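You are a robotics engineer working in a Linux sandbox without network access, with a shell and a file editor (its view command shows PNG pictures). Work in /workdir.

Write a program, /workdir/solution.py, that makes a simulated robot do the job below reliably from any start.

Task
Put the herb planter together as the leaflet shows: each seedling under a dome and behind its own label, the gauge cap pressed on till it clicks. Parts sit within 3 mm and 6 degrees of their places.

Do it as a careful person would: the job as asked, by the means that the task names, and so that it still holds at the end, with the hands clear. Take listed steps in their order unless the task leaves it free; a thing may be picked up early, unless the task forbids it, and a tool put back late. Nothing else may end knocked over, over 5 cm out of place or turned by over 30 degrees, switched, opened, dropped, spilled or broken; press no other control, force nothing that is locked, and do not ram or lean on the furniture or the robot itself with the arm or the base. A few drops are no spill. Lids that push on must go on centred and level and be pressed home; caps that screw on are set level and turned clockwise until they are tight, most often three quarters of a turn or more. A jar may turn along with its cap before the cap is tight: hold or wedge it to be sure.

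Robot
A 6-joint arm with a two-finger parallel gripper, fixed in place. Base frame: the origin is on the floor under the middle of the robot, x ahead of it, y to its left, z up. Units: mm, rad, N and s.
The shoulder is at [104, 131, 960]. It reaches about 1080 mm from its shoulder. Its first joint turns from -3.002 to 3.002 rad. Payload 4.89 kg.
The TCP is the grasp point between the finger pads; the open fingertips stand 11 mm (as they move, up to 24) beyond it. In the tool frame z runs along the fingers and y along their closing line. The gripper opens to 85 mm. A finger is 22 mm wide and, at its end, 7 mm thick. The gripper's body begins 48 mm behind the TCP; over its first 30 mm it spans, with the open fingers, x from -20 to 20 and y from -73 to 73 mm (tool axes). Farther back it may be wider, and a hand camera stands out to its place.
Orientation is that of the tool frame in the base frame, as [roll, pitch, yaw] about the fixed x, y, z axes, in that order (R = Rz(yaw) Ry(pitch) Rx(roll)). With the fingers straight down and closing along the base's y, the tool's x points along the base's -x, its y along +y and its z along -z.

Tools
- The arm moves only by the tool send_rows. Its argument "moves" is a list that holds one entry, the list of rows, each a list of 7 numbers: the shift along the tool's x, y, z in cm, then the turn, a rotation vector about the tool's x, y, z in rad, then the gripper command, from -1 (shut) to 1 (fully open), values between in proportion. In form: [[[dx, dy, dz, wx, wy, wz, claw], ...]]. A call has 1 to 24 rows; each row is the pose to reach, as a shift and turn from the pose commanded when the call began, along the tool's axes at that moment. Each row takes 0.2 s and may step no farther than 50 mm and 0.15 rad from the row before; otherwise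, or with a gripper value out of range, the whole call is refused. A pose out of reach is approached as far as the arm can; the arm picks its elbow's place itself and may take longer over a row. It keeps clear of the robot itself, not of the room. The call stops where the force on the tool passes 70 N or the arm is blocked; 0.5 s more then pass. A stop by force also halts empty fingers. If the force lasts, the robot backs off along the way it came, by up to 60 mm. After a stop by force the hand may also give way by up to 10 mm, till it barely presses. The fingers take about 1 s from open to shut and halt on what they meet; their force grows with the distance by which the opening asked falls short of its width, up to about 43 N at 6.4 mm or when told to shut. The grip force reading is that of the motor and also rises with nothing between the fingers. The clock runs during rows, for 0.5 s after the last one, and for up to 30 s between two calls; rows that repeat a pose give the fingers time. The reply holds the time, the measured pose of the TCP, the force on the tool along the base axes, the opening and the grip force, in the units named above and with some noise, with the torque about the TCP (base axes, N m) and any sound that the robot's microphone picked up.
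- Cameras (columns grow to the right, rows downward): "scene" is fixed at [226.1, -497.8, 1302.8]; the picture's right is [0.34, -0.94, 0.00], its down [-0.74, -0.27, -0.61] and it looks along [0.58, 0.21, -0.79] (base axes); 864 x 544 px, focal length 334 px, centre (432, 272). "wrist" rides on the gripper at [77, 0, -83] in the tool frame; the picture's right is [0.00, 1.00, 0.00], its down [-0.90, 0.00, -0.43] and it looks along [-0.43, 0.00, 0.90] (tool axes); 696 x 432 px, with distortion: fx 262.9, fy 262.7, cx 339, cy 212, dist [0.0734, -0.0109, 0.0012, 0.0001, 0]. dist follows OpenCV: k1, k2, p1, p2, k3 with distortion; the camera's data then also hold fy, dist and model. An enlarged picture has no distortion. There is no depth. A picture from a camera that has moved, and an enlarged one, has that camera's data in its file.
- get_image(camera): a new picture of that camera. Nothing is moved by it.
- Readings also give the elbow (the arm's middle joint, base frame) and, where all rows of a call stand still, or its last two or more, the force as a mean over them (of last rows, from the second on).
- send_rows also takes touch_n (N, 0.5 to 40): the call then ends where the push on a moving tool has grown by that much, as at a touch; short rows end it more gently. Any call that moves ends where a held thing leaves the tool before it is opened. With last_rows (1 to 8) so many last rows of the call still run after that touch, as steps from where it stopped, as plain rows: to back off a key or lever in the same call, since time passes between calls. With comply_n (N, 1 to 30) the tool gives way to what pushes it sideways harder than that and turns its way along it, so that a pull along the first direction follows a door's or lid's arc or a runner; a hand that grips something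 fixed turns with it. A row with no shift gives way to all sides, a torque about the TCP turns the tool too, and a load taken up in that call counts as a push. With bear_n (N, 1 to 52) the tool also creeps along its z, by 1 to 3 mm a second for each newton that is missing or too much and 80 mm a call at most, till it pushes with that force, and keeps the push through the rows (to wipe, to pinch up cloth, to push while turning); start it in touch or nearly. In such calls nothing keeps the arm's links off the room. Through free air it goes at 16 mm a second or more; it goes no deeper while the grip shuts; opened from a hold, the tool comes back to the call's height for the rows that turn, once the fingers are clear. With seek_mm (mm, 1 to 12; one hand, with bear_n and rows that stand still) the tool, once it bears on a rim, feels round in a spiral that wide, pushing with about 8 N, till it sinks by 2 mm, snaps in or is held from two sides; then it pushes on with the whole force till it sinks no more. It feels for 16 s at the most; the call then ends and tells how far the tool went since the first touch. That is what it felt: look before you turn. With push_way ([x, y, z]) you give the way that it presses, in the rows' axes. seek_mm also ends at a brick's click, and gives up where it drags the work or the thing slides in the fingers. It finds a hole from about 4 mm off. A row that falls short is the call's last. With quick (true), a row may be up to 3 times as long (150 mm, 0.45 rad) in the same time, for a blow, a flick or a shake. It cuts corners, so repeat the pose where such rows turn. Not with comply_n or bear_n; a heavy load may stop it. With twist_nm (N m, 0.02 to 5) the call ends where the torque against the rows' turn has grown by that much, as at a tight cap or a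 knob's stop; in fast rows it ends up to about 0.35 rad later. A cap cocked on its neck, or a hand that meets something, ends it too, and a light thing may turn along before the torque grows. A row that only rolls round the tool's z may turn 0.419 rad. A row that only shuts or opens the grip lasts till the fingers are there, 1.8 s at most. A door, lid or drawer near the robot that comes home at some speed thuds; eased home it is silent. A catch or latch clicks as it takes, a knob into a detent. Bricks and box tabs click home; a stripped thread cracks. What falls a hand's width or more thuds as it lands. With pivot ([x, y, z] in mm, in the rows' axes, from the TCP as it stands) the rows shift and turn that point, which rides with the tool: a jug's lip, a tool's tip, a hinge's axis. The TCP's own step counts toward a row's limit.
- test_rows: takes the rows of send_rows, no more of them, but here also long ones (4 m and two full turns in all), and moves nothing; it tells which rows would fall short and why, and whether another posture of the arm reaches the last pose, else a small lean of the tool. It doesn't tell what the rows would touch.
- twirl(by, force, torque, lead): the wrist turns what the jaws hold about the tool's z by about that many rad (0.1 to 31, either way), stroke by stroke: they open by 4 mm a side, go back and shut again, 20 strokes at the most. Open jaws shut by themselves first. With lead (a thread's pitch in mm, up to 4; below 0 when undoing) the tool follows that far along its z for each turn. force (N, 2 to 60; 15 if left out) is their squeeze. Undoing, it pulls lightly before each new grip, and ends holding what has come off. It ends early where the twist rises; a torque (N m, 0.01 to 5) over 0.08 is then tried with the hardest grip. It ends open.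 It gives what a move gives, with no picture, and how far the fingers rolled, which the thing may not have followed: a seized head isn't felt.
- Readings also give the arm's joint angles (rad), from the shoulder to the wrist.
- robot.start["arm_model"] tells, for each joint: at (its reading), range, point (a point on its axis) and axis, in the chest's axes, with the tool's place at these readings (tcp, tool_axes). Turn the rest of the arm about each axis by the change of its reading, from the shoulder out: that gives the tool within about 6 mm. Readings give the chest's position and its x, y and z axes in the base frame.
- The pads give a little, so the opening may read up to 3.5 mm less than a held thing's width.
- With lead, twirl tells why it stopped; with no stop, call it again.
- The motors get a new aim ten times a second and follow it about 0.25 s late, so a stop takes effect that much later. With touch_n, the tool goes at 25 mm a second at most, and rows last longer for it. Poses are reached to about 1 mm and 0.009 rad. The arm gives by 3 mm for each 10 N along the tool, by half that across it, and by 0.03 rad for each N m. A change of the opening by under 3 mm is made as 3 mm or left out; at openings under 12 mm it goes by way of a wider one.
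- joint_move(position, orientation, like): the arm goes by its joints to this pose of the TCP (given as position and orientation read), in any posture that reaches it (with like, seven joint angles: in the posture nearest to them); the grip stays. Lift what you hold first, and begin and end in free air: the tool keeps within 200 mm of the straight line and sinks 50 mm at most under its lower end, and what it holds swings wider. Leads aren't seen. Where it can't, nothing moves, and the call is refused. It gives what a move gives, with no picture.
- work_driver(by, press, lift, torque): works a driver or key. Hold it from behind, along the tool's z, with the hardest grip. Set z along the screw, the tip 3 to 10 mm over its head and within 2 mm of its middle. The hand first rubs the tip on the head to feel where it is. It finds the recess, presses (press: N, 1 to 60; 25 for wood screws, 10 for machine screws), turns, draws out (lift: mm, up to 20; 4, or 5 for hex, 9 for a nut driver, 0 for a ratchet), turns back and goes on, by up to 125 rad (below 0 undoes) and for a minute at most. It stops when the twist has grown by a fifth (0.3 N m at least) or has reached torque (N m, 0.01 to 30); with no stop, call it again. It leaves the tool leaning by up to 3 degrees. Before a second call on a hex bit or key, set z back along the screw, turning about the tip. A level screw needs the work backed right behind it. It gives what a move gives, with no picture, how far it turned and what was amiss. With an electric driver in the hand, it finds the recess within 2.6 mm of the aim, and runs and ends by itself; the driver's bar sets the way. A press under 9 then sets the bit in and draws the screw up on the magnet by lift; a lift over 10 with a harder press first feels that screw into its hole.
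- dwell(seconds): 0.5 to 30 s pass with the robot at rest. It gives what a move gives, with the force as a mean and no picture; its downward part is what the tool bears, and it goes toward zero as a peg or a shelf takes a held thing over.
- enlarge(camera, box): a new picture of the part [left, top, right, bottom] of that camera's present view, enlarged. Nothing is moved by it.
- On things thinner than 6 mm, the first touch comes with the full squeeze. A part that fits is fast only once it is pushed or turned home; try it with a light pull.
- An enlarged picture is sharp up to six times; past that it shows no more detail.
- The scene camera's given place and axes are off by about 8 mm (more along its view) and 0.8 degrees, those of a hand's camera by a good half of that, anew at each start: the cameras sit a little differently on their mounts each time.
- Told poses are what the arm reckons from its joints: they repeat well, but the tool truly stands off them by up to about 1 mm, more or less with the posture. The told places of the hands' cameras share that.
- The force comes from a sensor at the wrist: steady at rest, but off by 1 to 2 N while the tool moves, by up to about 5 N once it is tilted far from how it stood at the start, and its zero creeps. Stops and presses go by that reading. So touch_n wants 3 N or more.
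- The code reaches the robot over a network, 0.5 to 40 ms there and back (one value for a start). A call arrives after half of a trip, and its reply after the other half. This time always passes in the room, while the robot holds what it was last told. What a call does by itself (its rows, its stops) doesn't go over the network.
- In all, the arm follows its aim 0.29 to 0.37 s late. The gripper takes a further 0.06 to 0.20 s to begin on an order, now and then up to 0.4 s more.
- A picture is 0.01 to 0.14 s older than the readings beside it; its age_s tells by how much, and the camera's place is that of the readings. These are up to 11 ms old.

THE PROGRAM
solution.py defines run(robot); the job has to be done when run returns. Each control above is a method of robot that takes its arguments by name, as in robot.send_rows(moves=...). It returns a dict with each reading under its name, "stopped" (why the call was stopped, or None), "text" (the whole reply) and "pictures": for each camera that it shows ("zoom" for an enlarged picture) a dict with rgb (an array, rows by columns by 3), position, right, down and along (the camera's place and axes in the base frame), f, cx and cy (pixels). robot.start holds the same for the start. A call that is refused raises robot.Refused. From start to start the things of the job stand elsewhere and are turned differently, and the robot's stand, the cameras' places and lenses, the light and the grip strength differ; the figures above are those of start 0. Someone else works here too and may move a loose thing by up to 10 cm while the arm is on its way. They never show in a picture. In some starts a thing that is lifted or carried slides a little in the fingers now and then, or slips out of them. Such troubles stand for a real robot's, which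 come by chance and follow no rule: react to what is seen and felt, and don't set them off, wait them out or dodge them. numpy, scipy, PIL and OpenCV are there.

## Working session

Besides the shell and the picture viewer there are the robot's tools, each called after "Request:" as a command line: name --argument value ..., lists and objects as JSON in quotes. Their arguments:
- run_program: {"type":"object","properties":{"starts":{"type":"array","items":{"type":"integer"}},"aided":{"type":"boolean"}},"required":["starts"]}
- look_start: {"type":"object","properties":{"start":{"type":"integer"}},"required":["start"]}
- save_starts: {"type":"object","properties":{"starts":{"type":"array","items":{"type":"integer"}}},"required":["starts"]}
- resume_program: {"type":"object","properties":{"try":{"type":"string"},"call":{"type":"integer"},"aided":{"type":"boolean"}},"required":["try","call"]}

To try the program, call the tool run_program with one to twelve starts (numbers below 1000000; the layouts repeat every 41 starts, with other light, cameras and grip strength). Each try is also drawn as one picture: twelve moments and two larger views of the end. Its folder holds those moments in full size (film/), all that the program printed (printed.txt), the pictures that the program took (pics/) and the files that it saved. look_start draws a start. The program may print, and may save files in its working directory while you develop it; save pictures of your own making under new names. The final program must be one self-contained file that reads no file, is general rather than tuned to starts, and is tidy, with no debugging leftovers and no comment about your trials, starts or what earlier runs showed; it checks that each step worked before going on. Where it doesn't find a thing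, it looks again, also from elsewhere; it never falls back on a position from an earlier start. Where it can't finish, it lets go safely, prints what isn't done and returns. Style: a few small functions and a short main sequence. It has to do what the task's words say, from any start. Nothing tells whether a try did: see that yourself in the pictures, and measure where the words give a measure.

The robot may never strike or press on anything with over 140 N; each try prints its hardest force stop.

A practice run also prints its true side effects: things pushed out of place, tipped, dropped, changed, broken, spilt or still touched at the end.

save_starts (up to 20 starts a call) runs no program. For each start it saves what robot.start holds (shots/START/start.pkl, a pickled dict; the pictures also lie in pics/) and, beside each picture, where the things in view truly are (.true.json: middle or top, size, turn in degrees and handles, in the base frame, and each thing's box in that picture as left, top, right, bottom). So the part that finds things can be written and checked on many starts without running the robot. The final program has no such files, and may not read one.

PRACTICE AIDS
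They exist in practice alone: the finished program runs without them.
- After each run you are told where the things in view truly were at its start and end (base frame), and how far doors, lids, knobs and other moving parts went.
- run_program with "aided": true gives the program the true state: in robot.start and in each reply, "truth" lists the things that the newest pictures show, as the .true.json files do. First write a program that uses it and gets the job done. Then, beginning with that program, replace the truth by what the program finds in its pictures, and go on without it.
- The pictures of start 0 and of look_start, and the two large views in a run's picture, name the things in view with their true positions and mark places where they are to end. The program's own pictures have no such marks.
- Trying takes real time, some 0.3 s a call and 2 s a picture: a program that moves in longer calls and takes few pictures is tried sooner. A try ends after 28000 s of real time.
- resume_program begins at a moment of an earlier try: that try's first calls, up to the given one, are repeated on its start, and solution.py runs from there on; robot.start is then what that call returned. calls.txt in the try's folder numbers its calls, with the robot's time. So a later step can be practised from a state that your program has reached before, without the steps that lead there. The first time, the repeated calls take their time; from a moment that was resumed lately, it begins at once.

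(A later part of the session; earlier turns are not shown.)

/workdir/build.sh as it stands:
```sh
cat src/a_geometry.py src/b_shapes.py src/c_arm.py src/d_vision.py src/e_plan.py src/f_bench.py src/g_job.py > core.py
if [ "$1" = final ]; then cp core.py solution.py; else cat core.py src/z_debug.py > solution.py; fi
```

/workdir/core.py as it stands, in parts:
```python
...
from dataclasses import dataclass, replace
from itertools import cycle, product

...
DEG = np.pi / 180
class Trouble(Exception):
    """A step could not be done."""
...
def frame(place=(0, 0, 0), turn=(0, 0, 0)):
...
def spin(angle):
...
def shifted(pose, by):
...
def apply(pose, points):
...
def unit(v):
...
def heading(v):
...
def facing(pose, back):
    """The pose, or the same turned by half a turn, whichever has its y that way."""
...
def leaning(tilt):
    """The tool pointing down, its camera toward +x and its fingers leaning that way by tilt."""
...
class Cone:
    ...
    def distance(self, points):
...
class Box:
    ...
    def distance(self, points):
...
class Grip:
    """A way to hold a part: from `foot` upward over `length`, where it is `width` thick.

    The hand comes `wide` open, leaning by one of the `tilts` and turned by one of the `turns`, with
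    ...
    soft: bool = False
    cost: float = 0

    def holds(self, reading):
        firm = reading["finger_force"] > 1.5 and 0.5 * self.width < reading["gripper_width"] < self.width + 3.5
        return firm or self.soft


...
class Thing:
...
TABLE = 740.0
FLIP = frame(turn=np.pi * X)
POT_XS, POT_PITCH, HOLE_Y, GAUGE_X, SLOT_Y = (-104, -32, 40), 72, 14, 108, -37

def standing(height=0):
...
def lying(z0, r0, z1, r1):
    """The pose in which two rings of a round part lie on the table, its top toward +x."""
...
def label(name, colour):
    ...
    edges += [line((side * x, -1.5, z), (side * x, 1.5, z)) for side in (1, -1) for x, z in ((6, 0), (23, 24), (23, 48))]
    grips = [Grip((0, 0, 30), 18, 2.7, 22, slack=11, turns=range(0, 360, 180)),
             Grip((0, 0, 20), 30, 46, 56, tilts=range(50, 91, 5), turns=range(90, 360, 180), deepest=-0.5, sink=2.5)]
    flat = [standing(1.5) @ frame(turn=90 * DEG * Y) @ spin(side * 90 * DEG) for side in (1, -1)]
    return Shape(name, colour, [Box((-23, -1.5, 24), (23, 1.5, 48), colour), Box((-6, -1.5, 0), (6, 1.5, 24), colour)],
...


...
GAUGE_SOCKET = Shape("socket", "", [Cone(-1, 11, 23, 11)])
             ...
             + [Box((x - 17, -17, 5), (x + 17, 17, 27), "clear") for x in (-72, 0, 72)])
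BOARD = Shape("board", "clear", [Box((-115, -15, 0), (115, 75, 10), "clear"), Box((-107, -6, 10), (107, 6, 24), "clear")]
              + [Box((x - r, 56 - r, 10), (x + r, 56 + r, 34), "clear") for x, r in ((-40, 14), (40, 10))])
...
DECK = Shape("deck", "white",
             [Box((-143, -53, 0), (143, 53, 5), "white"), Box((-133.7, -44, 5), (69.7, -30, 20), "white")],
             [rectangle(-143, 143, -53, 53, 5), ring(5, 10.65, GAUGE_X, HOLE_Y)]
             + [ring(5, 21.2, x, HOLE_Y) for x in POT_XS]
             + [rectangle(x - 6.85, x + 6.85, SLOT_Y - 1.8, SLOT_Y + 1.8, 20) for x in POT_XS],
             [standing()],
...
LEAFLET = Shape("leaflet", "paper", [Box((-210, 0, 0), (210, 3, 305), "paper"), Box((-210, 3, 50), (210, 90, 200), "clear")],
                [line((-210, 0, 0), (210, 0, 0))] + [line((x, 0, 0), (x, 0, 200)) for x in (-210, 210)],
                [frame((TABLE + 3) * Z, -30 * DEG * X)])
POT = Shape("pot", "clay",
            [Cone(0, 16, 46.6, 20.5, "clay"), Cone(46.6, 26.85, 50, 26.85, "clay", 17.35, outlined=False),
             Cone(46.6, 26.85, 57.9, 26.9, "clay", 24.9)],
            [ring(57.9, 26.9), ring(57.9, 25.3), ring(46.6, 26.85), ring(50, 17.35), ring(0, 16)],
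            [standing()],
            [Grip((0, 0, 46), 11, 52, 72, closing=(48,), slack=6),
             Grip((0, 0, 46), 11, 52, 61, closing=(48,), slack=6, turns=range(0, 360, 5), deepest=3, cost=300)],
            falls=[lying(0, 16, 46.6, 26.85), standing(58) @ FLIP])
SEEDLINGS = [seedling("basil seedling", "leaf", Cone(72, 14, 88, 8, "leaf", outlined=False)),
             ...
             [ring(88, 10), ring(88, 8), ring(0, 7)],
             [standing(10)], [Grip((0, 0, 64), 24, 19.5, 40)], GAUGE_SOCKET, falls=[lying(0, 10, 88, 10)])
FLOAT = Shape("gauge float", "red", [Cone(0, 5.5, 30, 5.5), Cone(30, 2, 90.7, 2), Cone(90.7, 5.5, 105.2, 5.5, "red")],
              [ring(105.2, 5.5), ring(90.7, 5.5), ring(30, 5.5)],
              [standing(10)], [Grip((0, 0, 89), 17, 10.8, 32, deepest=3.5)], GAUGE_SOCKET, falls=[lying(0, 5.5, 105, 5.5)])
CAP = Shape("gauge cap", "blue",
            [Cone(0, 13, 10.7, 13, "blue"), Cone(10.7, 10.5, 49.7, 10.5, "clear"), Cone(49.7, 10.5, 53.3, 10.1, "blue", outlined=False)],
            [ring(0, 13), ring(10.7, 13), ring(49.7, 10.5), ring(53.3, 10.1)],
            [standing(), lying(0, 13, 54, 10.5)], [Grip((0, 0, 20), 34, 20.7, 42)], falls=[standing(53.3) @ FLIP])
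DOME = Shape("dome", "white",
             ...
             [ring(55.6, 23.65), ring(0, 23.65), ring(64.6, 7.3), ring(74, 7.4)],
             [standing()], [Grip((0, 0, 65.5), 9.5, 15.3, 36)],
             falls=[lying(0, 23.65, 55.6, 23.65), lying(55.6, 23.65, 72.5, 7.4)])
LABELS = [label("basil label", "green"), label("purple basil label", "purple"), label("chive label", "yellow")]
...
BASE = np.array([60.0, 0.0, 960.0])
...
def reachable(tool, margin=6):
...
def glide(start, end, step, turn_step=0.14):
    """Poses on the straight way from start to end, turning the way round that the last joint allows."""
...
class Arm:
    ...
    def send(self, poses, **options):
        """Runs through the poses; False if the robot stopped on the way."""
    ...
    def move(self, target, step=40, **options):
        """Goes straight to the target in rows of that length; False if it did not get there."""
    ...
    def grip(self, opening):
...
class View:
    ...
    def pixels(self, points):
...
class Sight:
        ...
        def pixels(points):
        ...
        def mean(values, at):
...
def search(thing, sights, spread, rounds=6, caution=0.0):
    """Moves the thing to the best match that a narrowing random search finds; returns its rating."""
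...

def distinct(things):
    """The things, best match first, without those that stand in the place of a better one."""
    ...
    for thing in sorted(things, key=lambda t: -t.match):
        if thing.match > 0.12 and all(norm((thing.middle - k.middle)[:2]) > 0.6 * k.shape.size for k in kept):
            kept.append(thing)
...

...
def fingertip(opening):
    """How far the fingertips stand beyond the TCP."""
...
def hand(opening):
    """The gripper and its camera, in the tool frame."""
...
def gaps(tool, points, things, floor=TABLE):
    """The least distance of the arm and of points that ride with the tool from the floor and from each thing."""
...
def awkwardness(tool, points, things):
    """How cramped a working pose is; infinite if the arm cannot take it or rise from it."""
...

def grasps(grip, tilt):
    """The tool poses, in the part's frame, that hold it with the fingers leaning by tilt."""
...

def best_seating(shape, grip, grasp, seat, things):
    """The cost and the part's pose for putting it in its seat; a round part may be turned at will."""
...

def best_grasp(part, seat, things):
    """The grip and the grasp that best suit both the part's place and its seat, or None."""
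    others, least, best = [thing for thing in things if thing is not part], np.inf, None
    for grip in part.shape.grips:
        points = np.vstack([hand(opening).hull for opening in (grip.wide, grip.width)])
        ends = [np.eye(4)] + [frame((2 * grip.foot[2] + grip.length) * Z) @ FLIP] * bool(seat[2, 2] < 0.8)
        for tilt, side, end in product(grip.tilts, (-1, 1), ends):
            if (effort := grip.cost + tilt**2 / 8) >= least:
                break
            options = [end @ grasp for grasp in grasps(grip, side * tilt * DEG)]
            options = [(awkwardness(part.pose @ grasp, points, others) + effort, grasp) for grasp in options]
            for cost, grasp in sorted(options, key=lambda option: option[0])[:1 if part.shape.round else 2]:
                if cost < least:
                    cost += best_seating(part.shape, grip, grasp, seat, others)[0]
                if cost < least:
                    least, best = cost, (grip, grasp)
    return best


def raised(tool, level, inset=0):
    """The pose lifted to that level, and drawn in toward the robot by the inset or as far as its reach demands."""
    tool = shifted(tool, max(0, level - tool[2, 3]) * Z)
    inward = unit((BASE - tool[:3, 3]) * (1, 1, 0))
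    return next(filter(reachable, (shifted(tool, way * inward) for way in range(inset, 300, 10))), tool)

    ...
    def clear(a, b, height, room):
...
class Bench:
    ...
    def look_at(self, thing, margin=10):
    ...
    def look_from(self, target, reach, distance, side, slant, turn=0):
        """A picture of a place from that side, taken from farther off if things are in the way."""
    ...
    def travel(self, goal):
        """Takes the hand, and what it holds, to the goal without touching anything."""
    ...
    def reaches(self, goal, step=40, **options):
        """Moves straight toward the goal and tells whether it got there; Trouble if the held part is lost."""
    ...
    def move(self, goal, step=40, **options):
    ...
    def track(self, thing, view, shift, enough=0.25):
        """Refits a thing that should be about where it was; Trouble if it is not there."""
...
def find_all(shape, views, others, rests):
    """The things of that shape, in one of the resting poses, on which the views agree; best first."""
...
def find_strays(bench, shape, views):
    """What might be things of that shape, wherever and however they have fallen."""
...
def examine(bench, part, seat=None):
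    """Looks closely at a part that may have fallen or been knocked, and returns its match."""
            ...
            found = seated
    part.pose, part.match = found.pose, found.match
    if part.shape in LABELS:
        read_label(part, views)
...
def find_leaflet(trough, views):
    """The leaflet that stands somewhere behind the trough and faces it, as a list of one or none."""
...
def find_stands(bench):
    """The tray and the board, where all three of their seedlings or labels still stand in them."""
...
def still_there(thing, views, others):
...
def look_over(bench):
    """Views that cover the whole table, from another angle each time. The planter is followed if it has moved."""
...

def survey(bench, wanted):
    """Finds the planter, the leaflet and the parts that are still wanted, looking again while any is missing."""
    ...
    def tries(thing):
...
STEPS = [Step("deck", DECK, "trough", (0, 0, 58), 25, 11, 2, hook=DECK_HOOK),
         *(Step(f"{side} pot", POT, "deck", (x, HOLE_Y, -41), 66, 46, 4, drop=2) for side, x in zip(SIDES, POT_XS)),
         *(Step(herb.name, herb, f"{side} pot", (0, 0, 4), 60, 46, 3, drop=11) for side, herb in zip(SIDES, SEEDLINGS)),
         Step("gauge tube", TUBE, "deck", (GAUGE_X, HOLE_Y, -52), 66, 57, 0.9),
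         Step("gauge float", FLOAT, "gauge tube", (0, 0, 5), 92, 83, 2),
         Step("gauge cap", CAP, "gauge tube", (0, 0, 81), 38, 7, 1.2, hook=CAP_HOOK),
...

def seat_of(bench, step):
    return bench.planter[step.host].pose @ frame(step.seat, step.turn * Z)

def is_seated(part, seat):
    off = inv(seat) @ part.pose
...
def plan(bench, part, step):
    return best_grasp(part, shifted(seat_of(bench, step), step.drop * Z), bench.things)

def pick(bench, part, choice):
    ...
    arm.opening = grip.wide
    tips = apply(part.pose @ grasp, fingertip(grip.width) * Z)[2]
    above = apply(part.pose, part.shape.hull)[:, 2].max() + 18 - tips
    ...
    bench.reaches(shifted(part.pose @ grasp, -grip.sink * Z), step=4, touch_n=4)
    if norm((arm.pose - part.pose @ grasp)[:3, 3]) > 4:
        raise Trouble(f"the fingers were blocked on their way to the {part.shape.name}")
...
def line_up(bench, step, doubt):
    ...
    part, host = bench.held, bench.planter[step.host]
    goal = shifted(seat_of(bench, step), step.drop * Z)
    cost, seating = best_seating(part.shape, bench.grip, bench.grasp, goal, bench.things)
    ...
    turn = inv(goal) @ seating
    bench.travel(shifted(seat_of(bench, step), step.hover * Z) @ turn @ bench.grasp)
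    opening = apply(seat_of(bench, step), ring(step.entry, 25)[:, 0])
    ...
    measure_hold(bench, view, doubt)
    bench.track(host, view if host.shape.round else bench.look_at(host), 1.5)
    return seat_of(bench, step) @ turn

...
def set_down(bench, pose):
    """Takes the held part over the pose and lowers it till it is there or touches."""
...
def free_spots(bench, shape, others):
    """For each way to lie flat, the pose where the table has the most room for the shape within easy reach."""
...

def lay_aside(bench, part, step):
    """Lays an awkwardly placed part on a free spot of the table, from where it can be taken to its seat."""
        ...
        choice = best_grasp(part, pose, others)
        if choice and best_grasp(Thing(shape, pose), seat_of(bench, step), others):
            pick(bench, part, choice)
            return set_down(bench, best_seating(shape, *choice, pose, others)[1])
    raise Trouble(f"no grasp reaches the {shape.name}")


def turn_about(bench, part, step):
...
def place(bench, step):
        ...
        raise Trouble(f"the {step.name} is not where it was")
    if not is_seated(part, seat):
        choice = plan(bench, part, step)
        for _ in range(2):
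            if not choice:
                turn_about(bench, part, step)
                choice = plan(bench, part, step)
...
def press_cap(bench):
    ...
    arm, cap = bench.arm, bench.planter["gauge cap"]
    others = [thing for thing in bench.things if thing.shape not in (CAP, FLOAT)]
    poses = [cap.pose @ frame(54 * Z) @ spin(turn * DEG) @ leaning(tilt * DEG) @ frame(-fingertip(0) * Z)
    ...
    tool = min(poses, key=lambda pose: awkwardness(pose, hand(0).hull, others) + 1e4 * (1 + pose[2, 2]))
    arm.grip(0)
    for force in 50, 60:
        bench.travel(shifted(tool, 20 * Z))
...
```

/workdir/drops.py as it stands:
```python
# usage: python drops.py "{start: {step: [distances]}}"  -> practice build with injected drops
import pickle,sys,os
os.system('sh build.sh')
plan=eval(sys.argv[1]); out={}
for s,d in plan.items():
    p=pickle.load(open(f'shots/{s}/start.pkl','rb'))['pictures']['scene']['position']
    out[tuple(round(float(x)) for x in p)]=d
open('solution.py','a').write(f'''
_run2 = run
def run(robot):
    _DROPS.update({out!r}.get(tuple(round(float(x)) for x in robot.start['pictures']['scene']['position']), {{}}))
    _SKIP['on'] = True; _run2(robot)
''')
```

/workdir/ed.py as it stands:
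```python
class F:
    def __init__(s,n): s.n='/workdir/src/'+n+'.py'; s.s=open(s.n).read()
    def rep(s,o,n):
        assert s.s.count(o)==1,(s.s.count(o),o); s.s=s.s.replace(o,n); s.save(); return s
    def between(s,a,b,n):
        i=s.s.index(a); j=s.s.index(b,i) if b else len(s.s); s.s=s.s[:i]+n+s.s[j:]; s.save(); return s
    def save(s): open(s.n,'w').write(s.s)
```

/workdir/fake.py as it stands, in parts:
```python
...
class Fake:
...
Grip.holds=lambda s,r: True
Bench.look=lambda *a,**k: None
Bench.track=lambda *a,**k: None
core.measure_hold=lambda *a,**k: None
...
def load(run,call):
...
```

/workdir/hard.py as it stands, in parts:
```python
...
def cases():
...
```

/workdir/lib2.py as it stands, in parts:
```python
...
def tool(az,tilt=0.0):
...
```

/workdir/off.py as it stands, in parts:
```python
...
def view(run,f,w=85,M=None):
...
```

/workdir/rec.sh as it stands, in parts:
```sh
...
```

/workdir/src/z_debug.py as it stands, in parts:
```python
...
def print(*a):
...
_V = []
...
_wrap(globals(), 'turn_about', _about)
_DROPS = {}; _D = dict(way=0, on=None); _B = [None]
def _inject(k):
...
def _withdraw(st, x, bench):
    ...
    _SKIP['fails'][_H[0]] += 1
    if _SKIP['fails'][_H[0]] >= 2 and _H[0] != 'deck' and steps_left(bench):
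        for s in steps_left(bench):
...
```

```bash
cd /workdir && cat > tmp/why3.py <<'E'
from hard import *
C=cases()
run,name,call,bl=C[8]; b=load(run,call); step=[s for s in STEPS if s.name==name][0]
part=min([t for t in b.loose if t.shape is step.shape],key=lambda t:norm(t.middle-seat_of(b,step)[:3,3])); others=[t for t in b.things if t is not part]
pose=next(free_spots(b,part.shape,others)); grip=POT.grips[0]; points = np.vstack([hand(o).hull for o in (grip.wide, grip.width)])
for tilt in range(-60,61,10):
    G=grasps(grip,tilt*DEG); a=[awkwardness(pose@g,points,others) for g in G]; k=np.argmin(a)
    print(tilt,a[k],best_seating(POT,grip,G[k],seat_of(b,step),others)[0],best_seating(POT,grip,G[k],shifted(seat_of(b,step),2*Z),others)[0])
E
python tmp/why3.py
```

```text
-60 18.50108054331265 inf 146.90133769797512
-50 18.73123590697611 inf 146.85570849474885
-40 18.866338488242597 inf 154.46281613936375
-30 19.843852371965212 inf 173.1696215162165
-20 21.575994568874084 inf 168.86950725222843
-10 inf inf 169.92604996053873
0 inf inf 170.67920324137623
10 inf inf 168.36627510750787
20 inf inf 152.15112195452457
30 1.5308901779589812 inf 163.151965396569
40 1.2052927059794345 inf 159.5907404413254
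50 1.2397448634135362 inf 162.33456466222785
60 1.146627404038267 inf 171.0121087463956
```

```bash
cd /workdir && python - <<'E'
from ed import F
F('a_geometry').rep('from itertools import cycle, product','from itertools import cycle, islice, product')
b=F('b_shapes')
b.rep('''    """A way to hold a part: from `foot` upward over `length`, where it is `width` thick.
''','''    """A way to hold a part: from `foot` upward (or `across`) over `length`, where it is `width` thick.
''').rep('''    cost: float = 0

    def holds''','''    cost: float = 0
    across: float = 0

    def holds''')
b.between('''    grips = [Grip((0, 0, 30), 18, 2.7''','''    flat = [''','''    by_edges = dict(tilts=range(50, 91, 5), turns=range(90, 360, 180), deepest=-0.5, sink=2.5)
    grips = [Grip((0, 0, 30), 18, 2.7, 22, slack=11, turns=range(0, 360, 180)), Grip((0, 0, 20), 30, 46, 56, **by_edges),
             Grip((0, 0, 0), 22, 12, 21, cost=SPARE, **by_edges),
             *(Grip((7.5 * side, 0, 36), 22, 24, 33, cost=SPARE, across=side, **by_edges) for side in (1, -1))]
''')
b.rep('''FLIP = frame(turn=np.pi * X)
''','''SPARE = 1000
FLIP = frame(turn=np.pi * X)
''')
b.rep('''deepest=3, cost=300)],
            falls=[lying(0, 16''','''deepest=3, cost=300),
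             Grip((0, 0, 20), 22, 37.5, 54, closing=(34,), cost=SPARE)],
            falls=[lying(0, 16''')
b.rep('''[standing(10)], [Grip((0, 0, 64), 24, 19.5, 40)], GAUGE_SOCKET,''','''[standing(10)], [Grip((0, 0, 64), 24, 19.5, 40)] + [Grip((0, 0, z), 24, 19.5, 29, cost=SPARE) for z in (4, 34, 64)],
             GAUGE_SOCKET,''')
b.rep('''[standing(10)], [Grip((0, 0, 89), 17, 10.8, 32, deepest=3.5)], GAUGE_SOCKET,''','''[standing(10)], [Grip((0, 0, 89), 17, 10.8, 32, deepest=3.5)]
              + [Grip((0, 0, z), 22, width, width + 9, deepest=3.5, cost=SPARE) for z, width in ((0, 10.8), (49, 3.8), (88, 10.8))],
              GAUGE_SOCKET,''')
b.rep('''[Grip((0, 0, 20), 34, 20.7, 42)], falls''','''[Grip((0, 0, 20), 34, 20.7, 42), Grip((0, 0, 14), 40, 20.7, 30, cost=SPARE)],
            falls''')
b.rep('''[Grip((0, 0, 65.5), 9.5, 15.3, 36)],''','''[Grip((0, 0, 65.5), 9.5, 15.3, 36), Grip((0, 0, 20), 30, 47, 58, closing=(44,), cost=SPARE)],''')
e=F('e_plan')
e.between('def grasps(grip, tilt)','def best_seating','''def way_out(tool):
    """The upward direction along which the open fingers pass a part on both sides."""
    return unit(Z - tool[2, 1] * tool[:3, 1])


def grasps(grip, tilt, from_below):
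    """The tool poses, in the part's frame, that hold it with the fingers leaning by tilt."""
    dip, side = abs(np.sin(tilt)), np.sign(tilt)
    toward_corner = np.clip(11 - (grip.length - 9) / max(dip, 1e-3), 0, 8)
    past = (11 + toward_corner) * np.cos(tilt)
    further = (dip > 0.6) * (min(max(past, 4), grip.deepest) - past)
    contact = frame(side * further * X) @ leaning(tilt) @ frame((side * toward_corner, 0, -fingertip(grip.width)))
    foot = frame(grip.foot, grip.across * np.pi / 2 * Y) @ frame(from_below * grip.length * Z, from_below * np.pi * X)
    return [foot @ frame((11 - toward_corner) * dip * Z) @ spin(turn * DEG) @ contact for turn in grip.turns]


''')
e.between('def best_grasp','def raised','''def best_grasp(part, seat, things):
    """The grip and the grasp that best suit both the part's place and its seat, or None."""
    def can_enter(tool):
        backed = [shifted(tool, back * way_out(tool)) for back in (6, 20, 40)]
        return all(reachable(pose) and gaps(pose, spread, others + [part]).min() > 0 for pose in backed)

    others, least, best = [thing for thing in things if thing is not part], np.inf, None
    for grip in part.shape.grips:
        spread = hand(grip.wide).hull
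        points = np.vstack([spread, hand(grip.width).hull])
        for tilt, side, from_below in product(grip.tilts, (-1, 1), (0, 1) if seat[2, 2] < 0.8 else (0,)):
            if (effort := grip.cost + tilt**2 / 8) >= least:
                break
            options = sorted(((awkwardness(part.pose @ grasp, points, others) + effort, grasp)
                              for grasp in grasps(grip, side * tilt * DEG, from_below)), key=lambda option: option[0])
            options = (option for option in options if option[0] < least and can_enter(part.pose @ option[1]))
            for cost, grasp in islice(options, 1 if part.shape.round else 2):
                cost += best_seating(part.shape, grip, grasp, seat, others)[0]
                if cost < least:
                    least, best = cost, (grip, grasp)
    return best


''')
g=F('g_job')
g.between('def seat_of','def is_seated','''def seat_of(bench, step, height=0):
    return shifted(bench.planter[step.host].pose @ frame(step.seat, step.turn * Z), height * Z)


''')
g.rep('shifted(seat_of(bench, step), step.drop * Z), bench.things)','seat_of(bench, step, step.drop), bench.things)')
g.rep('goal = shifted(seat_of(bench, step), step.drop * Z)','goal = seat_of(bench, step, step.drop)')
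g.rep('shifted(seat_of(bench, step), step.hover * Z) @ turn','seat_of(bench, step, step.hover) @ turn')
g.rep('best_grasp(Thing(shape, pose), seat_of(bench, step), others)','best_grasp(Thing(shape, pose), seat_of(bench, step, step.drop), others)')
g.between('''    tips = apply(part.pose @ grasp''','''    if norm((arm.pose - part.pose''','''    tool = part.pose @ grasp
    out, tips = way_out(tool), apply(tool, fingertip(grip.width) * Z)
    back = ((apply(part.pose, part.shape.hull) - tips) @ out).max() + 18
    bench.travel(raised(shifted(tool, back * out), TABLE + 135 + tool[2, 3] - tips[2]))
    bench.track(part, bench.look_at(part, 40), 4, 0.55 * part.match)
    bench.move(shifted(part.pose @ grasp, back * out), step=20)
    bench.track(part, bench.look_at(part), 2.5, 0.55 * part.match)
    bench.move(shifted(part.pose @ grasp, (back - 4) * out))
    bench.reaches(shifted(part.pose @ grasp, -grip.sink * out), step=4, touch_n=4)
''')
g.rep('''    bench.track(host, view if host.shape.round else bench.look_at(host), 1.5)
''','''    bench.tried.clear()
    if host.shape is DECK:
        bench.track(host, bench.look_at(host), 1.5)
    elif host.shape.round and view.holds(view.pixels(opening)).mean() > 0.7:
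        bench.track(host, view, 1.5)
''')
g.rep('''    if not is_seated(part, seat):
        choice''','''    if not is_seated(part, seat):
        if step.shape is DECK:
            trough = bench.planter["trough"]
            bench.track(trough, bench.look_from(trough.middle, 150, 300, heading(-trough.pose[:3, 1]), 0), 3)
        choice''')
f=F('f_bench')
f.between('def survey(bench, wanted)',None,'''def tries(bench, thing):
    """How often the robot has reached for the thing in vain."""
    return sum(other.shape is thing.shape and norm(other.middle - thing.middle) < 20 for other in bench.tried)


def promise(bench, thing):
    return thing.match - 0.1 * tries(bench, thing) - max(0, norm(thing.middle - bench.planter["trough"].middle) - 550) / 500


def candidates(bench, shape, count, views):
    """What may be the missing things of that shape. After an upset, the likeliest are looked at closely."""
    found = find_all(shape, views, bench.things, shape.rests)
    if not bench.upset:
        for label in (thing for thing in found if shape in LABELS):
            label.pose = facing(label.pose, bench.planter["trough"].pose[:3, 1])
        return found
    found, examined = distinct(found + find_strays(bench, shape, views), 0.08), []
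    for thing in sorted(found, key=lambda thing: -promise(bench, thing))[:count + 3]:
        if sum(other.match > 0.4 for other in examined) < count:
            with suppress(Trouble):
                examine(bench, thing)
                examined.append(thing)
    return examined


def survey(bench, wanted):
    """Finds the planter, the leaflet and the parts that are still wanted, looking again while any is missing."""
    def apart(thing):
        return all(other.distance(thing.middle) > 5 and norm(other.middle - thing.middle) > 20 for other in bench.loose)

    for enough in 0.24, 0.19, 0.14:
        views = look_over(bench)
        if LEAFLET not in bench.fixtures:
            bench.fixtures.update((LEAFLET, leaflet) for leaflet in find_leaflet(bench.planter["trough"], views))
        bench.loose = [thing for thing in bench.loose if not tries(bench, thing) and still_there(thing, views, bench.things)]
        missing = Counter(wanted) - Counter(thing.shape for thing in bench.loose)
        found = [thing for shape, count in missing.items() for thing in candidates(bench, shape, count, views)]
        for thing in sorted(found, key=lambda thing: -promise(bench, thing)):
            if missing[thing.shape] and thing.match > enough and apart(thing):
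                bench.loose.append(thing)
                missing[thing.shape] -= 1
        bench.fixtures.update((stand.shape, stand) for stand in find_stands(bench))
        if LEAFLET in bench.fixtures and not any(missing.values()):
            return
        bench.upset |= any(missing.values())
''')
F('d_vision').rep('def distinct(things):','def distinct(things, enough=0.12):').rep('if thing.match > 0.12 and all(','if thing.match > enough and all(')
s=open('fake.py').read().replace("Bench.track=","Bench.look_from=lambda *a,**k: None\nBench.track=").replace("Bench.look=lambda *a,**k: None","class _V:\n    def pixels(s,p): return p\n    def holds(s,p): return np.ones(3)\nBench.look=lambda *a,**k: _V()"); open('fake.py','w').write(s)
E
sh build.sh; (python hard.py 0 > tmp/o0 2>&1 & python hard.py 1 > tmp/o1 2>&1; wait); cat tmp/o0 tmp/o1 | sort
```

```text
 0 046_start4 right pot 132  [-392.  309.   28.] no grasp reaches the pot [] 10s
 1 048_start13 deck 129  [  1. -85.  45.] ok ['g14/45/-44'] 1s
 2 048_start15 deck 38  [ -50. -144.   10.] ok ['g35/0/0'] 0s
 3 048_start17 basil label 671  [174.  29.  14.] no grasp reaches the basil label [] 8s
 4 048_start9 middle dome 720  [-31.  13.  69.] no grasp reaches the dome [] 48s
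 5 053_start61 deck 38  [ -33. -143.   10.] ok ['g35/15/0', 'g14/0/-0'] 4s
 6 054_start69 right pot 247  [-247.  252.   29.] ok ['g52/45/0'] 2s
 7 055_start18 left dome 512 B [210. -55.  37.] ok ['g15/0/0'] 1s
 8 055_start19 right pot 198  [-408.  212.   21.] ok ['g52/34/5', 'g52/57/0'] 8s
 9 055_start21 chive label 732  [318.  52.  10.] no grasp reaches the chive label [] 5s
10 055_start26 chive seedling 303  [-433.  218.   17.] no grasp reaches the chive seedling [] 2s
11 055_start26 gauge float 473  [201.  -6.   6.] ok ['g3/16/5', 'g10/50/0'] 25s
12 055_start26 right dome 705 B [239.  57.  32.] ok ['g47/32/31', 'g15/60/-0'] 9s
13 055_start26 chive label 904  [173.  -7.   7.] no grasp reaches the chive label [] 6s
14 055_start29 deck 81 B [  0. -15.  49.] ok ['g14/40/40'] 1s
```

```bash
cd /workdir && python - <<'E'
from ed import F
F('b_shapes').rep('Box((-115, -15, 0), (115, 75, 10), "clear")','Box((-115, -15, 0), (115, 75, 8), "clear")')
F('f_bench').rep('''    part.pose, part.match = found.pose, found.match
''','''    sunk = max(0, TABLE - apply(found.pose, part.shape.hull)[:, 2].min())
    part.pose, part.match = shifted(found.pose, sunk * Z), found.match
''')
E
sh build.sh; python hard.py 1 9; cat mkdrops.py
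```

```text
 9 055_start21 chive label 732  [318.  52.  10.] ok ['g46/31/-1'] 0s
import sys,random,os
from core import STEPS
random.seed(int(sys.argv[1])); n=int(sys.argv[2]); starts=[int(a) for a in sys.argv[3:]]
names=[s.name for s in STEPS]; pool=[]
plan={}
for s in starts:
    d={}
    while len(d)<n:
        if not pool: pool=random.sample(names,len(names))
        d[pool.pop()]=[random.randrange(50,340,10)]
    plan[s]=d
print(plan); os.system('python drops.py "%r"'%plan)
```

```bash
cd /workdir && python - <<'E'
from ed import F
e=F('e_plan')
e.rep('''def raised(tool''','''def poking(spot, things):
    """The most upright tool pose that has the shut fingertips on the spot."""
    points = hand(0).hull
    poses = [frame(spot + 11 * abs(np.sin(tilt)) * Z) @ spin(turn) @ leaning(tilt) @ frame(-fingertip(0) * Z)
             for tilt, turn in product(np.arange(-70, 71, 10) * DEG, np.arange(0, 360, 15) * DEG)]
    cost, pose = min(((awkwardness(pose, points, things) + 1e4 * (1 + pose[2, 2]), pose) for pose in poses), key=itemgetter(0))
    if cost == np.inf:
        raise Trouble("the fingertips cannot get to a part")
    return pose


def raised(tool''')
e.s=e.s.replace('key=lambda option: option[0]','key=itemgetter(0)'); e.save()
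F('a_geometry').rep('islice, product\n','islice, product\nfrom operator import itemgetter\n')
g=F('g_job')
g.between('''    others = [thing for thing in bench.things if thing.shape not in (CAP, FLOAT)]''','''    arm.grip(0)
    for force''','''    tool = poking(apply(cap.pose, 54 * Z), [thing for thing in bench.things if thing.shape not in (CAP, FLOAT)])
''')
g.rep('''def lay_aside(bench''','''def drag(bench, part, others):
    """Draws a part a little toward freer room and easier reach, with the shut fingertips resting on it."""
    def room(way):
        clear = np.array([other.distance(hull + share * way).min() for other in others for share in (0.3, 0.6, 1)])
        return np.minimum(np.minimum(clear, 4 * clear), 30).sum() - max(0, norm((part.middle + way - BASE)[:2]) - 950)

    hull = apply(part.pose, part.shape.hull)
    way = max((45 * spin(turn * DEG)[:3, 0] for turn in range(0, 360, 20)), key=room)
    tool = poking(hull[np.argmax(hull[:, 2] - 0.4 * norm((hull - part.middle)[:, :2], axis=1))], others)
    bench.arm.grip(0)
    bench.travel(shifted(tool, 30 * Z))
    bench.reaches(shifted(tool, -8 * Z), step=2, touch_n=3)
    bench.arm.send(glide(bench.arm.aim, shifted(bench.arm.aim, way - Z), 3), touch_n=10)


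def lay_aside(bench''')
g.rep('''            return set_down(bench, best_seating(shape, *choice, pose, others)[1])
''','''            return set_down(bench, best_seating(shape, *choice, pose, others)[1])
    if part.match > 0.3:
        drag(bench, part, others)
''')
F('z_debug').rep('''_DROPS = {};''','''def _drag(st, x, bench, part, others):
    if st: print('  DRAG', part.shape.name, st, part.middle, '->', bench.arm.pose[:3, 3], bench.arm.pose[:3, 2], bench.arm.reading['ft_force'], 'call', _C[0])
_wrap(globals(), 'drag', _drag)
_DROPS = {};''').rep("_SKIP['fails'][_H[0]] >= 2","_SKIP['fails'][_H[0]] >= 3")
E
sed -i 's/TURN|/TURN|DRAG|/' rec.sh; sh build.sh; cat > tmp/dr.py <<'E'
from hard import *
C=cases()
for i in map(int,sys.argv[1:]):
    run,name,call,bl=C[i]; b=load(run,call); step=[s for s in STEPS if s.name==name][0]
    part=min([t for t in b.loose if t.shape is step.shape],key=lambda t:norm(t.middle-seat_of(b,step)[:3,3])); others=[t for t in b.things if t is not part]
    T=inv(b.planter['trough'].pose); t0=time.time()
    try: drag(b,part,others); print(i,name,apply(T,part.middle),'->',apply(T,apply(b.arm.aim,24*Z)),(T@b.arm.aim)[:3,2],'%.0fs'%(time.time()-t0))
    except Trouble as e: print(i,name,e)
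E
python tmp/dr.py 0 3 4 10 13 11; cat res.sh
```

```text
0 right pot the fingertips cannot get to a part
3 basil label the fingertips cannot get to a part
4 middle dome the fingertips cannot get to a part
10 chive seedling the fingertips cannot get to a part
13 chive label [172.6  -6.7   7.3] -> [215.7 -13.8   2.6] [-0.2  0.  -1. ] 1s
11 gauge float [201.4  -5.8   5.5] -> [230.2  29.7  -1.6] [-0.  0. -1.] 1s
sh build.sh; (echo -n "_STATE = "; cat runs/$1/state_$2.txt; echo) >> solution.py
```

```bash
cd /workdir && sh res.sh 055_start26 904 && cat >> solution.py <<'E'
_run3 = run
def run(robot):
    _SKIP['on'] = True; globals()['inspect'] = lambda b: None; _run3(robot)
E
```

```text
(no output)
```

Request:
resume_program --try "055_start26" --call 904 --aided true

```text
start 26: the program ran to its end; ended at 2183 s after 206 calls; force stops 0; side effects: none; picture: runs/056_start26/film.png
truly, at the start (base frame, mm): planter deck middle [594.0, -280.0, 750.0], turned -141.0 degrees; planter pot middle [942.0, -54.0, 769.0], turned 142.0 degrees; basil seedling middle [957.0, -237.0, 791.0], turned -136.0 degrees; basil label middle [458.0, -692.0, 774.0], turned -156.0 degrees; seedling dome middle [508.0, -514.0, 777.0], turned -117.0 degrees; planter pot middle [831.0, -71.0, 769.0], turned 23.0 degrees; purple basil seedling middle [906.0, -287.0, 791.0], turned -136.0 degrees; purple basil label middle [595.0, -631.0, 774.0], turned -156.0 degrees; seedling dome middle [460.0, -580.0, 777.0], turned -133.0 degrees; planter pot middle [882.0, -172.0, 769.0], turned -42.0 degrees; chive seedling middle [1009.0, -186.0, 794.0], turned -136.0 degrees; chive label middle [527.0, -662.0, 774.0], turned -156.0 degrees; seedling dome middle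 [343.0, -555.0, 777.0], turned 127.0 degrees; gauge tube middle [586.0, -697.0, 794.0], turned -156.0 degrees; gauge float middle [513.0, -729.0, 803.0], turned -156.0 degrees; gauge cap middle [414.0, -452.0, 767.0], turned -141.0 degrees
truly, at the end (base frame, mm): planter deck middle [703.0, -392.0, 808.0], turned -135.0 degrees; planter pot middle [684.0, -429.0, 786.0], turned 149.0 degrees; basil seedling middle [788.0, -328.0, 807.0], turned -175.0 degrees; basil label middle [751.0, -293.0, 828.0], turned -135.0 degrees; seedling dome middle [787.0, -328.0, 844.0], turned -93.0 degrees; planter pot middle [736.0, -380.0, 786.0], turned 33.0 degrees; purple basil seedling middle [737.0, -380.0, 807.0], turned -142.0 degrees; purple basil label middle [701.0, -343.0, 828.0], turned -135.0 degrees; seedling dome middle [737.0, -380.0, 844.0], turned -98.0 degrees; planter pot middle [787.0, -328.0, 786.0], turned -23.0 degrees; chive seedling middle [1163.0, -240.0, 756.0], turned -154.0 degrees; chive label middle [573.0, -513.0, 747.0], turned 15.0 degrees; seedling dome middle [570.0, -609.0, 770.0], turned -177.0 degrees; gauge tube middle [638.0, -478.0, 790.0], turned -135.0 degrees; gauge float middle [524.0, -490.0, 745.0], turned -89.0 degrees; gauge cap middle [637.0, -478.0, 853.0], turned -122.0 degrees
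[917] Stopped short, as no grasp reaches the chive label.
[1000] Stopped short, as the chive label was not found.
[1084] Stopped short, as the chive label was not found.
[1085] Stopped: SKIP chive label
[1110] The planter is put together.
```

```bash
cd /workdir && sed 's/  */ /g' runs/056_start26/log.txt | grep -v '^ >' | cut -c1-200 | head -50; ls runs/056_start26/d*; ls runs/056_start26/film
```

```text
PLACE chive label call 904 t 1718.9
 TILTED chive seedling [1163.0, -240.0, 756.0] 91 -154.0 [733.0, 779.0]
 TILTED seedling dome [570.0, -609.0, 770.0] 118 -177.0 [725.0, 815.0]
 TILTED gauge float [528.0, -489.0, 746.0] 90 -90.0 [740.0, 751.0]
 examine chive label [ 577.1 -507.7 747.3] m0.67 -> [ 577. -507.6 748.4] tilt 107 m0.68 #1 16s ERR [-0. 0.4] 15.3 tilt 106
 TURN ABOUT chive label
 [916] stop: row 19: touch as was asked; the commande [ 573.3 -508.1 774.7] [-0.5, 0.4, 1.3] 0.0
 DRAG chive label ok [ 577. -507.6 748.4] -> [ 538.8 -536.3 773.8] [ 0.1 0.1 -1. ] [0.2, 1.1, 0.0] call 917
Stopped short, as no grasp reaches the chive label.
 strays chive label call 942 15s [1147. 53. 813.]/0.00 [1103. 62. 854.]/0.00 [1134. 67. 819.]/0.00 [1110. 50. 848.]/0.00 [1149. 23. 862.]/0.00
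 examine chive label [1169.9 130.4 774. ] m0.31 -> [1184.3 128.3 771.2] tilt 9 m0.08 #2 35s ERR [433.3 421.3] -56.4 tilt 0
 strays chive label call 975 21s [1099. 88. 856.]/0.00 [1154. 52. 846.]/0.00 [1127. 48. 857.]/0.00 [1134. 87. 815.]/0.00 [1147. 47. 844.]/0.00
 strays chive label call 1000 22s [1148. 45. 827.]/0.00 [1110. 66. 846.]/0.00 [1118. 68. 836.]/0.00 [1107. 78. 840.]/0.00 [1122. 35. 850.]/0.00
survey 261s mount [-0.6 1.5 4.9] [ 5.1 1.9 -1.5] wb [100. 100. 100.]
PLACE chive label call 1000 t 1921.7
Stopped short, as the chive label was not found.
 strays chive label call 1026 20s [1153. 36. 839.]/0.00 [1110. 62. 849.]/0.00 [1125. 75. 827.]/0.00 [1118. 29. 855.]/0.00 [1150. 19. 857.]/0.00
 examine chive label [1155.4 120.7 774. ] m0.32 -> [1174. 110.2 772.1] tilt 27 m0.10 #3 38s ERR [423. 403.2] -53.3 tilt 0
 strays chive label call 1059 21s [1102. 96. 847.]/0.00 [1108. 75. 835.]/0.00 [1146. 48. 841.]/0.00 [1143. 54. 857.]/0.00 [1089. 70. 868.]/0.00
 strays chive label call 1084 22s [1142. 44. 819.]/0.00 [1090. 69. 851.]/0.00 [1115. 65. 839.]/0.00 [1108. 79. 838.]/0.00 [1119. 42. 849.]/0.00
survey 279s mount [-0.6 1.5 4.9] [ 5.1 1.9 -1.5] wb [100. 100. 100.]
PLACE chive label call 1084 t 2121.6
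Stopped short, as the chive label was not found.
Stopped: SKIP chive label
survey 44s mount [-0.6 1.5 4.9] [ 5.1 1.9 -1.5] wb [100. 100. 100.]
The planter is put together.
runs/056_start26/d001_exam_chive_label.jpg
runs/056_start26/d002_exam_chive_label.jpg
runs/056_start26/d003_exam_chive_label.jpg
00_0s.png
01_38s.png
02_124s.png
03_217s.png
04_315s.png
05_459s.png
06_755s.png
07_1059s.png
08_1308s.png
09_1563s.png
10_1953s.png
11_2183s.png
```

```bash
cd /workdir && python - <<'E'
from ed import F
F('g_job').rep('glide(bench.arm.aim, shifted(bench.arm.aim, way - Z), 3), touch_n=10)','[bench.arm.aim] * 4 + glide(bench.arm.aim, shifted(bench.arm.aim, way), 3), bear_n=6)\n    bench.arm.aim = bench.arm.pose')
F('g_job').rep('''            print(f"Stopped short, as {trouble}.")
''','''            print(f"Stopped short, as {trouble}.")
            bench.upset, bench.mishap = True, bench.arm.pose[:3, 3]
''').rep('''] += 1
            bench.upset = True
''','''] += 1
''')
F('f_bench').rep('self.upset = False','self.upset, self.mishap = False, BASE').rep('stray_colour(shape, views, bench.things, grid)','stray_colour(shape, views, bench.things, grid, bench.mishap)')
F('d_vision').rep('def stray_colour(shape, views, others, grid):','def stray_colour(shape, views, others, grid, near):').rep('''no known thing explains it."""''','''no known thing explains it; near ones count more."""''').between('''    scores, spots = votes''','''    return spots''','''    scores, spots = votes / (count + 2) * (votes > 0.02 * (count + 2)) / (250**2 + norm((grid - near)[:, :2], axis=1) ** 2), []
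    while len(spots) < 6 and scores.max() > 0:
        around = norm((grid - grid[scores.argmax()]) * (1, 1, 0.6), axis=1) < shape.size
        spots.append(grid[around & (scores > 0.7 * scores.max())].mean(axis=0))
        scores[around] = 0
''')
F('z_debug').rep("b.held = b.grasp = None;","b.held = b.grasp = None; b.mishap = b.arm.pose[:3, 3];")
E
sh res.sh 055_start26 904 && cat >> solution.py <<'E'
_run3 = run
def run(robot):
    _SKIP['on'] = True; globals()['inspect'] = lambda b: None; _run3(robot)
E
```

```text
(no output)
```

Request:
resume_program --try "055_start26" --call 904 --aided true

```text
start 26: the program ran to its end; ended at 1873 s after 72 calls; force stops 0; side effects: none; picture: runs/057_start26/film.png
truly, at the start (base frame, mm): planter deck middle [594.0, -280.0, 750.0], turned -141.0 degrees; planter pot middle [942.0, -54.0, 769.0], turned 142.0 degrees; basil seedling middle [957.0, -237.0, 791.0], turned -136.0 degrees; basil label middle [458.0, -692.0, 774.0], turned -156.0 degrees; seedling dome middle [508.0, -514.0, 777.0], turned -117.0 degrees; planter pot middle [831.0, -71.0, 769.0], turned 23.0 degrees; purple basil seedling middle [906.0, -287.0, 791.0], turned -136.0 degrees; purple basil label middle [595.0, -631.0, 774.0], turned -156.0 degrees; seedling dome middle [460.0, -580.0, 777.0], turned -133.0 degrees; planter pot middle [882.0, -172.0, 769.0], turned -42.0 degrees; chive seedling middle [1009.0, -186.0, 794.0], turned -136.0 degrees; chive label middle [527.0, -662.0, 774.0], turned -156.0 degrees; seedling dome middle [343.0, -555.0, 777.0], turned 127.0 degrees; gauge tube middle [586.0, -697.0, 794.0], turned -156.0 degrees; gauge float middle [513.0, -729.0, 803.0], turned -156.0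 degrees; gauge cap middle [414.0, -452.0, 767.0], turned -141.0 degrees
truly, at the end (base frame, mm): planter deck middle [703.0, -391.0, 808.0], turned -135.0 degrees; planter pot middle [684.0, -429.0, 786.0], turned 149.0 degrees; basil seedling middle [788.0, -328.0, 807.0], turned -175.0 degrees; basil label middle [751.0, -293.0, 828.0], turned -135.0 degrees; seedling dome middle [787.0, -328.0, 844.0], turned -93.0 degrees; planter pot middle [736.0, -379.0, 786.0], turned 33.0 degrees; purple basil seedling middle [737.0, -380.0, 807.0], turned -143.0 degrees; purple basil label middle [701.0, -342.0, 828.0], turned -135.0 degrees; seedling dome middle [736.0, -380.0, 844.0], turned -98.0 degrees; planter pot middle [787.0, -328.0, 786.0], turned -23.0 degrees; chive seedling middle [1163.0, -240.0, 756.0], turned -154.0 degrees; chive label middle [649.0, -393.0, 828.0], turned 45.0 degrees; seedling dome middle [570.0, -609.0, 770.0], turned -177.0 degrees; gauge tube middle [637.0, -478.0, 790.0], turned -135.0 degrees; gauge float middle [518.0, -488.0, 746.0], turned -84.0 degrees; gauge cap middle [636.0, -477.0, 853.0], turned -122.0 degrees
[917] Stopped short, as no grasp reaches the chive label.
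[976] The planter is put together.
```

```bash
cd /workdir && sed 's/  */ /g' runs/057_start26/log.txt | grep -v '^ >' | cut -c1-200 | tail -22; python sheet.py tmp/s.png 2 0.55 runs/057_start26/d00[2-3]_exam*.jpg runs/057_start26/d*held*.jpg runs/057_start26/d00[45]_chive*.jpg
```

```text
 TILTED gauge float [528.0, -489.0, 746.0] 90 -90.0 [740.0, 751.0]
 examine chive label [ 577.1 -507.7 747.3] m0.67 -> [ 577. -507.8 748.6] tilt 107 m0.69 #1 16s ERR [0. 0.2] 15.6 tilt 106
 TURN ABOUT chive label
 [916] stop: row 19: touch as was asked; the commande [ 573.4 -508.1 774.9] [-0.7, 0.8, 1.3] 0.0
 DRAG chive label ok [ 577. -507.8 748.6] -> [ 541.1 -535.7 768.3] [ 0.1 0.1 -1. ] [1.1, 3.2, 8.4] call 917
Stopped short, as no grasp reaches the chive label.
 TILTED gauge float [518.0, -488.0, 746.0] 90 -84.0 [740.0, 752.0]
 strays chive label call 942 41s [ 549. -531. 742.]/0.41 [ 549. -531. 741.]/0.41 [ 558. -525. 843.]/0.00 [ 572. -445. 858.]/0.00 [ 561. -519. 809.]/0.00 [ 525. -544. 796.]/0.00
 examine chive label [ 548.9 -530.9 741.6] m0.41 -> [ 548.8 -531.2 741.7] tilt 90 m0.51 #2 39s ERR [-0.2 -0.2] 1.9 tilt 90
survey 124s mount [-0.6 1.5 4.9] [ 5.1 1.9 -1.5] wb [100. 100. 100.]
PLACE chive label call 950 t 1826.4
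 examine chive label [ 548.8 -531.2 741.7] m0.51 -> [ 548.6 -531.1 741.8] tilt 90 m0.57 #3 20s ERR [-0.4 -0.1] 1.9 tilt 90
 track chive label [ 541.2 -508.1 741.9] -162.98 moved [-0.6 0. 0. ] m0.68 #4 ERR [-0.8 -0.1] 1.9 tilt 90
 track chive label [ 541.2 -508. 741.9] -163.17 moved [0.1 0.1 0. ] m0.70 #5 ERR [-0.8 0. ] 1.9 tilt 90
 tilt -55 roll 0.18 w 46.1 f 33.4
 INSERT call 966
 hold foot(tool) [ 0.2 -0.7 -0.5] turn [ 0.5 1.7 -0.2] m0.64 w 46.1 #6 ERR [ 0.7 -1.4] 0.5 tilt 1
 track deck [ 702.9 -391.8 798. ] -135.09 moved [-0.4 -0.8 0. ] m0.60 #7 ERR [-0.1 0.2] 0.0 tilt 0
 [973] stop: row 14: touch as was asked; the commande [ 631.9 -375.7 844.4] [0.3, -1.2, 0.7] 46.1
 in at [ 0.8 0.2 -0.1] seat [ 648.4 -393.8 804. ] [0.3, -1.2, 0.7]
 track chive label [ 649.1 -393. 804. ] -135.19 moved [0.7 0.8 0. ] m0.62 #8 ERR [0.1 0. ] 0.0 tilt 0
The planter is put together.
```

View /workdir/tmp/s.png

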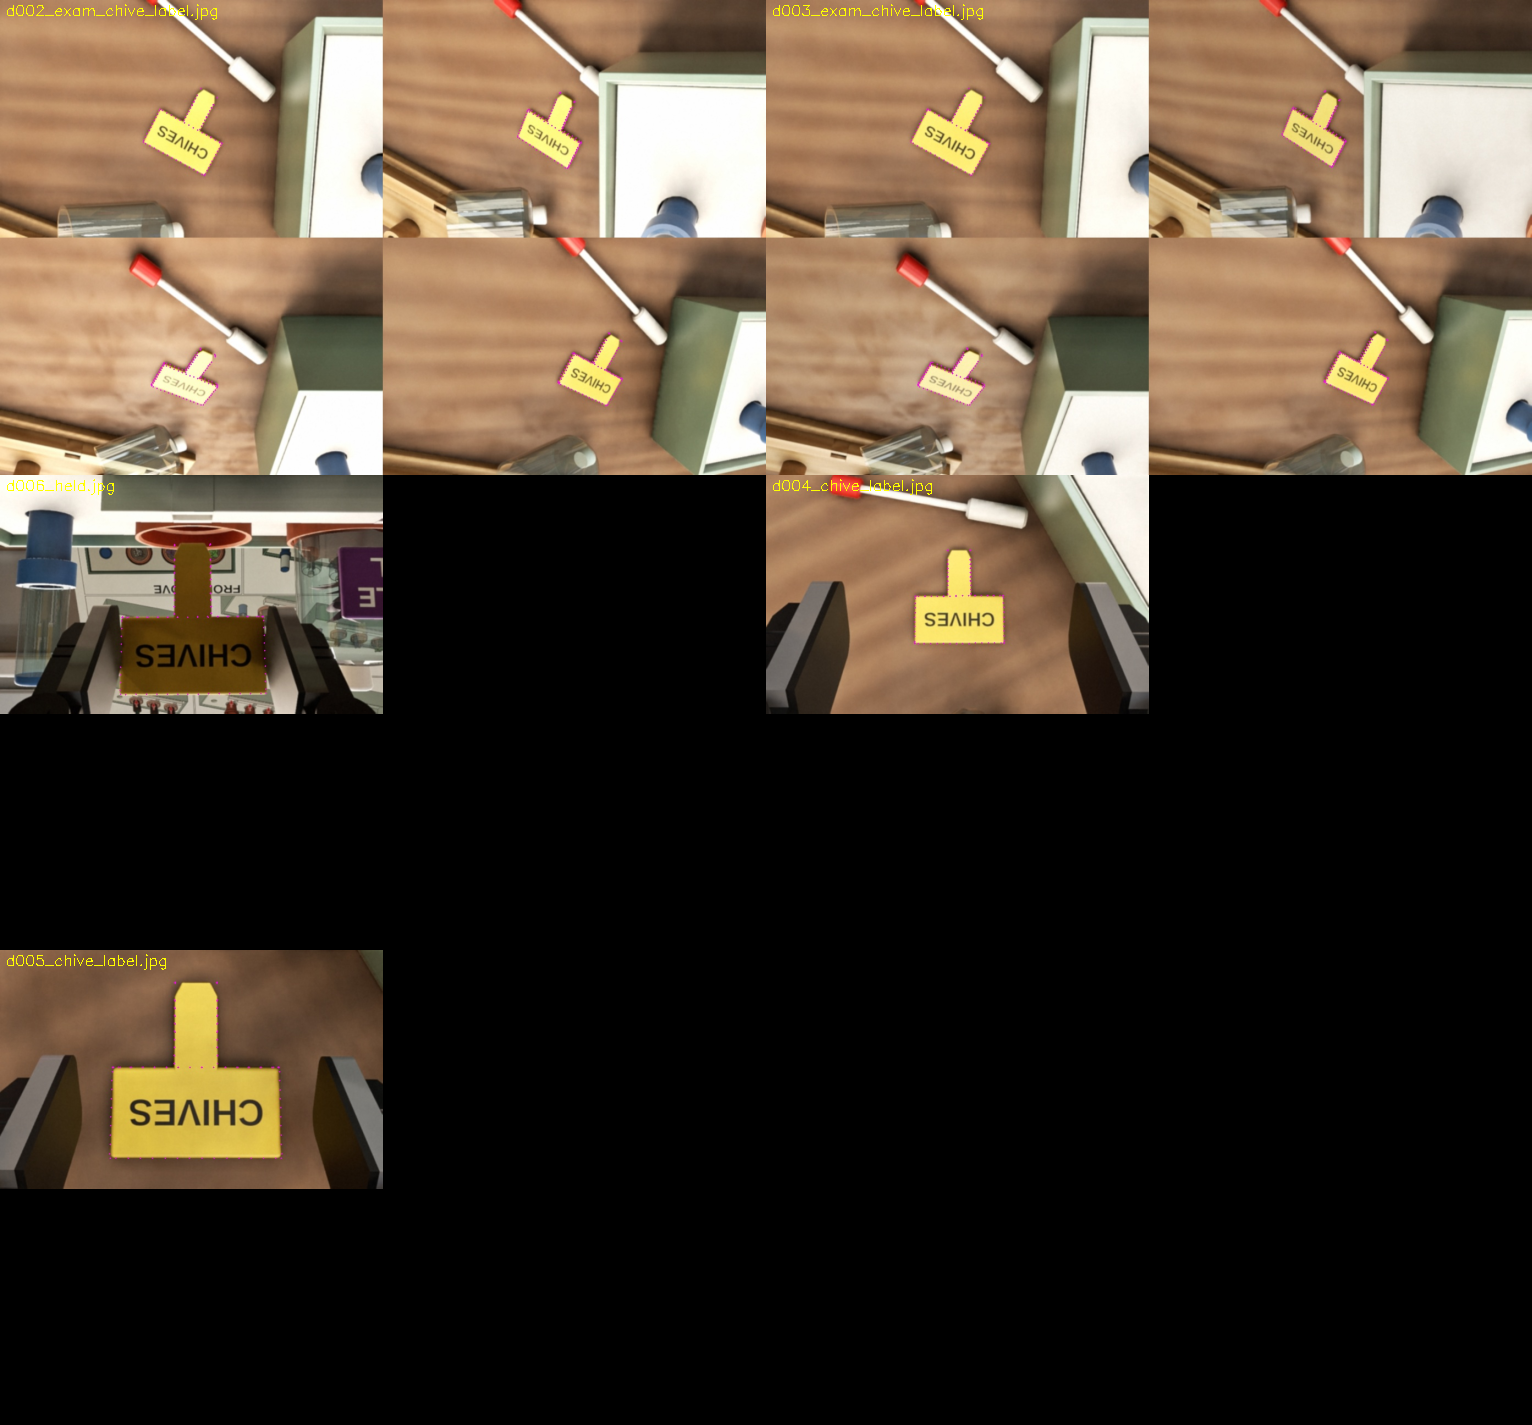

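```bash
cd /workdir && python - <<'E'
import glob,re,cv2,numpy as np
ims=[]
for d in sorted(glob.glob('runs/0[45]*_*')):
    try: L=list(open(d+'/log.txt'))
    except: continue
    seen=set()
    for l in L:
        m=re.search(r'examine (.*label) .*tilt (\d+) m(\S+) #(\d+)',l)
        if m and 70<int(m.group(2))<125 and float(m.group(3))>.35 and m.group(1) not in seen:
            seen.add(m.group(1)); f=glob.glob(d+'/d%03d_*'%int(m.group(4)))
            if f:
                im=cv2.imread(f[0])[116:316,248:448].copy(); cv2.putText(im,d[5:],(2,14),0,.5,(0,255,255),1); ims.append(im)
ims+= [ims[0]*0]*(-len(ims)%7)
cv2.imwrite('tmp/s.png',np.vstack([np.hstack(ims[i:i+7]) for i in range(0,len(ims),7)]))
E
grep -h "TILTED.*label" runs/05[3-7]*/log.txt | sed 's/  */ /g' | head -20
```

```text
 TILTED purple basil label [598.0, -632.0, 774.0] 11 -155.0 [747.0, 802.0]
```

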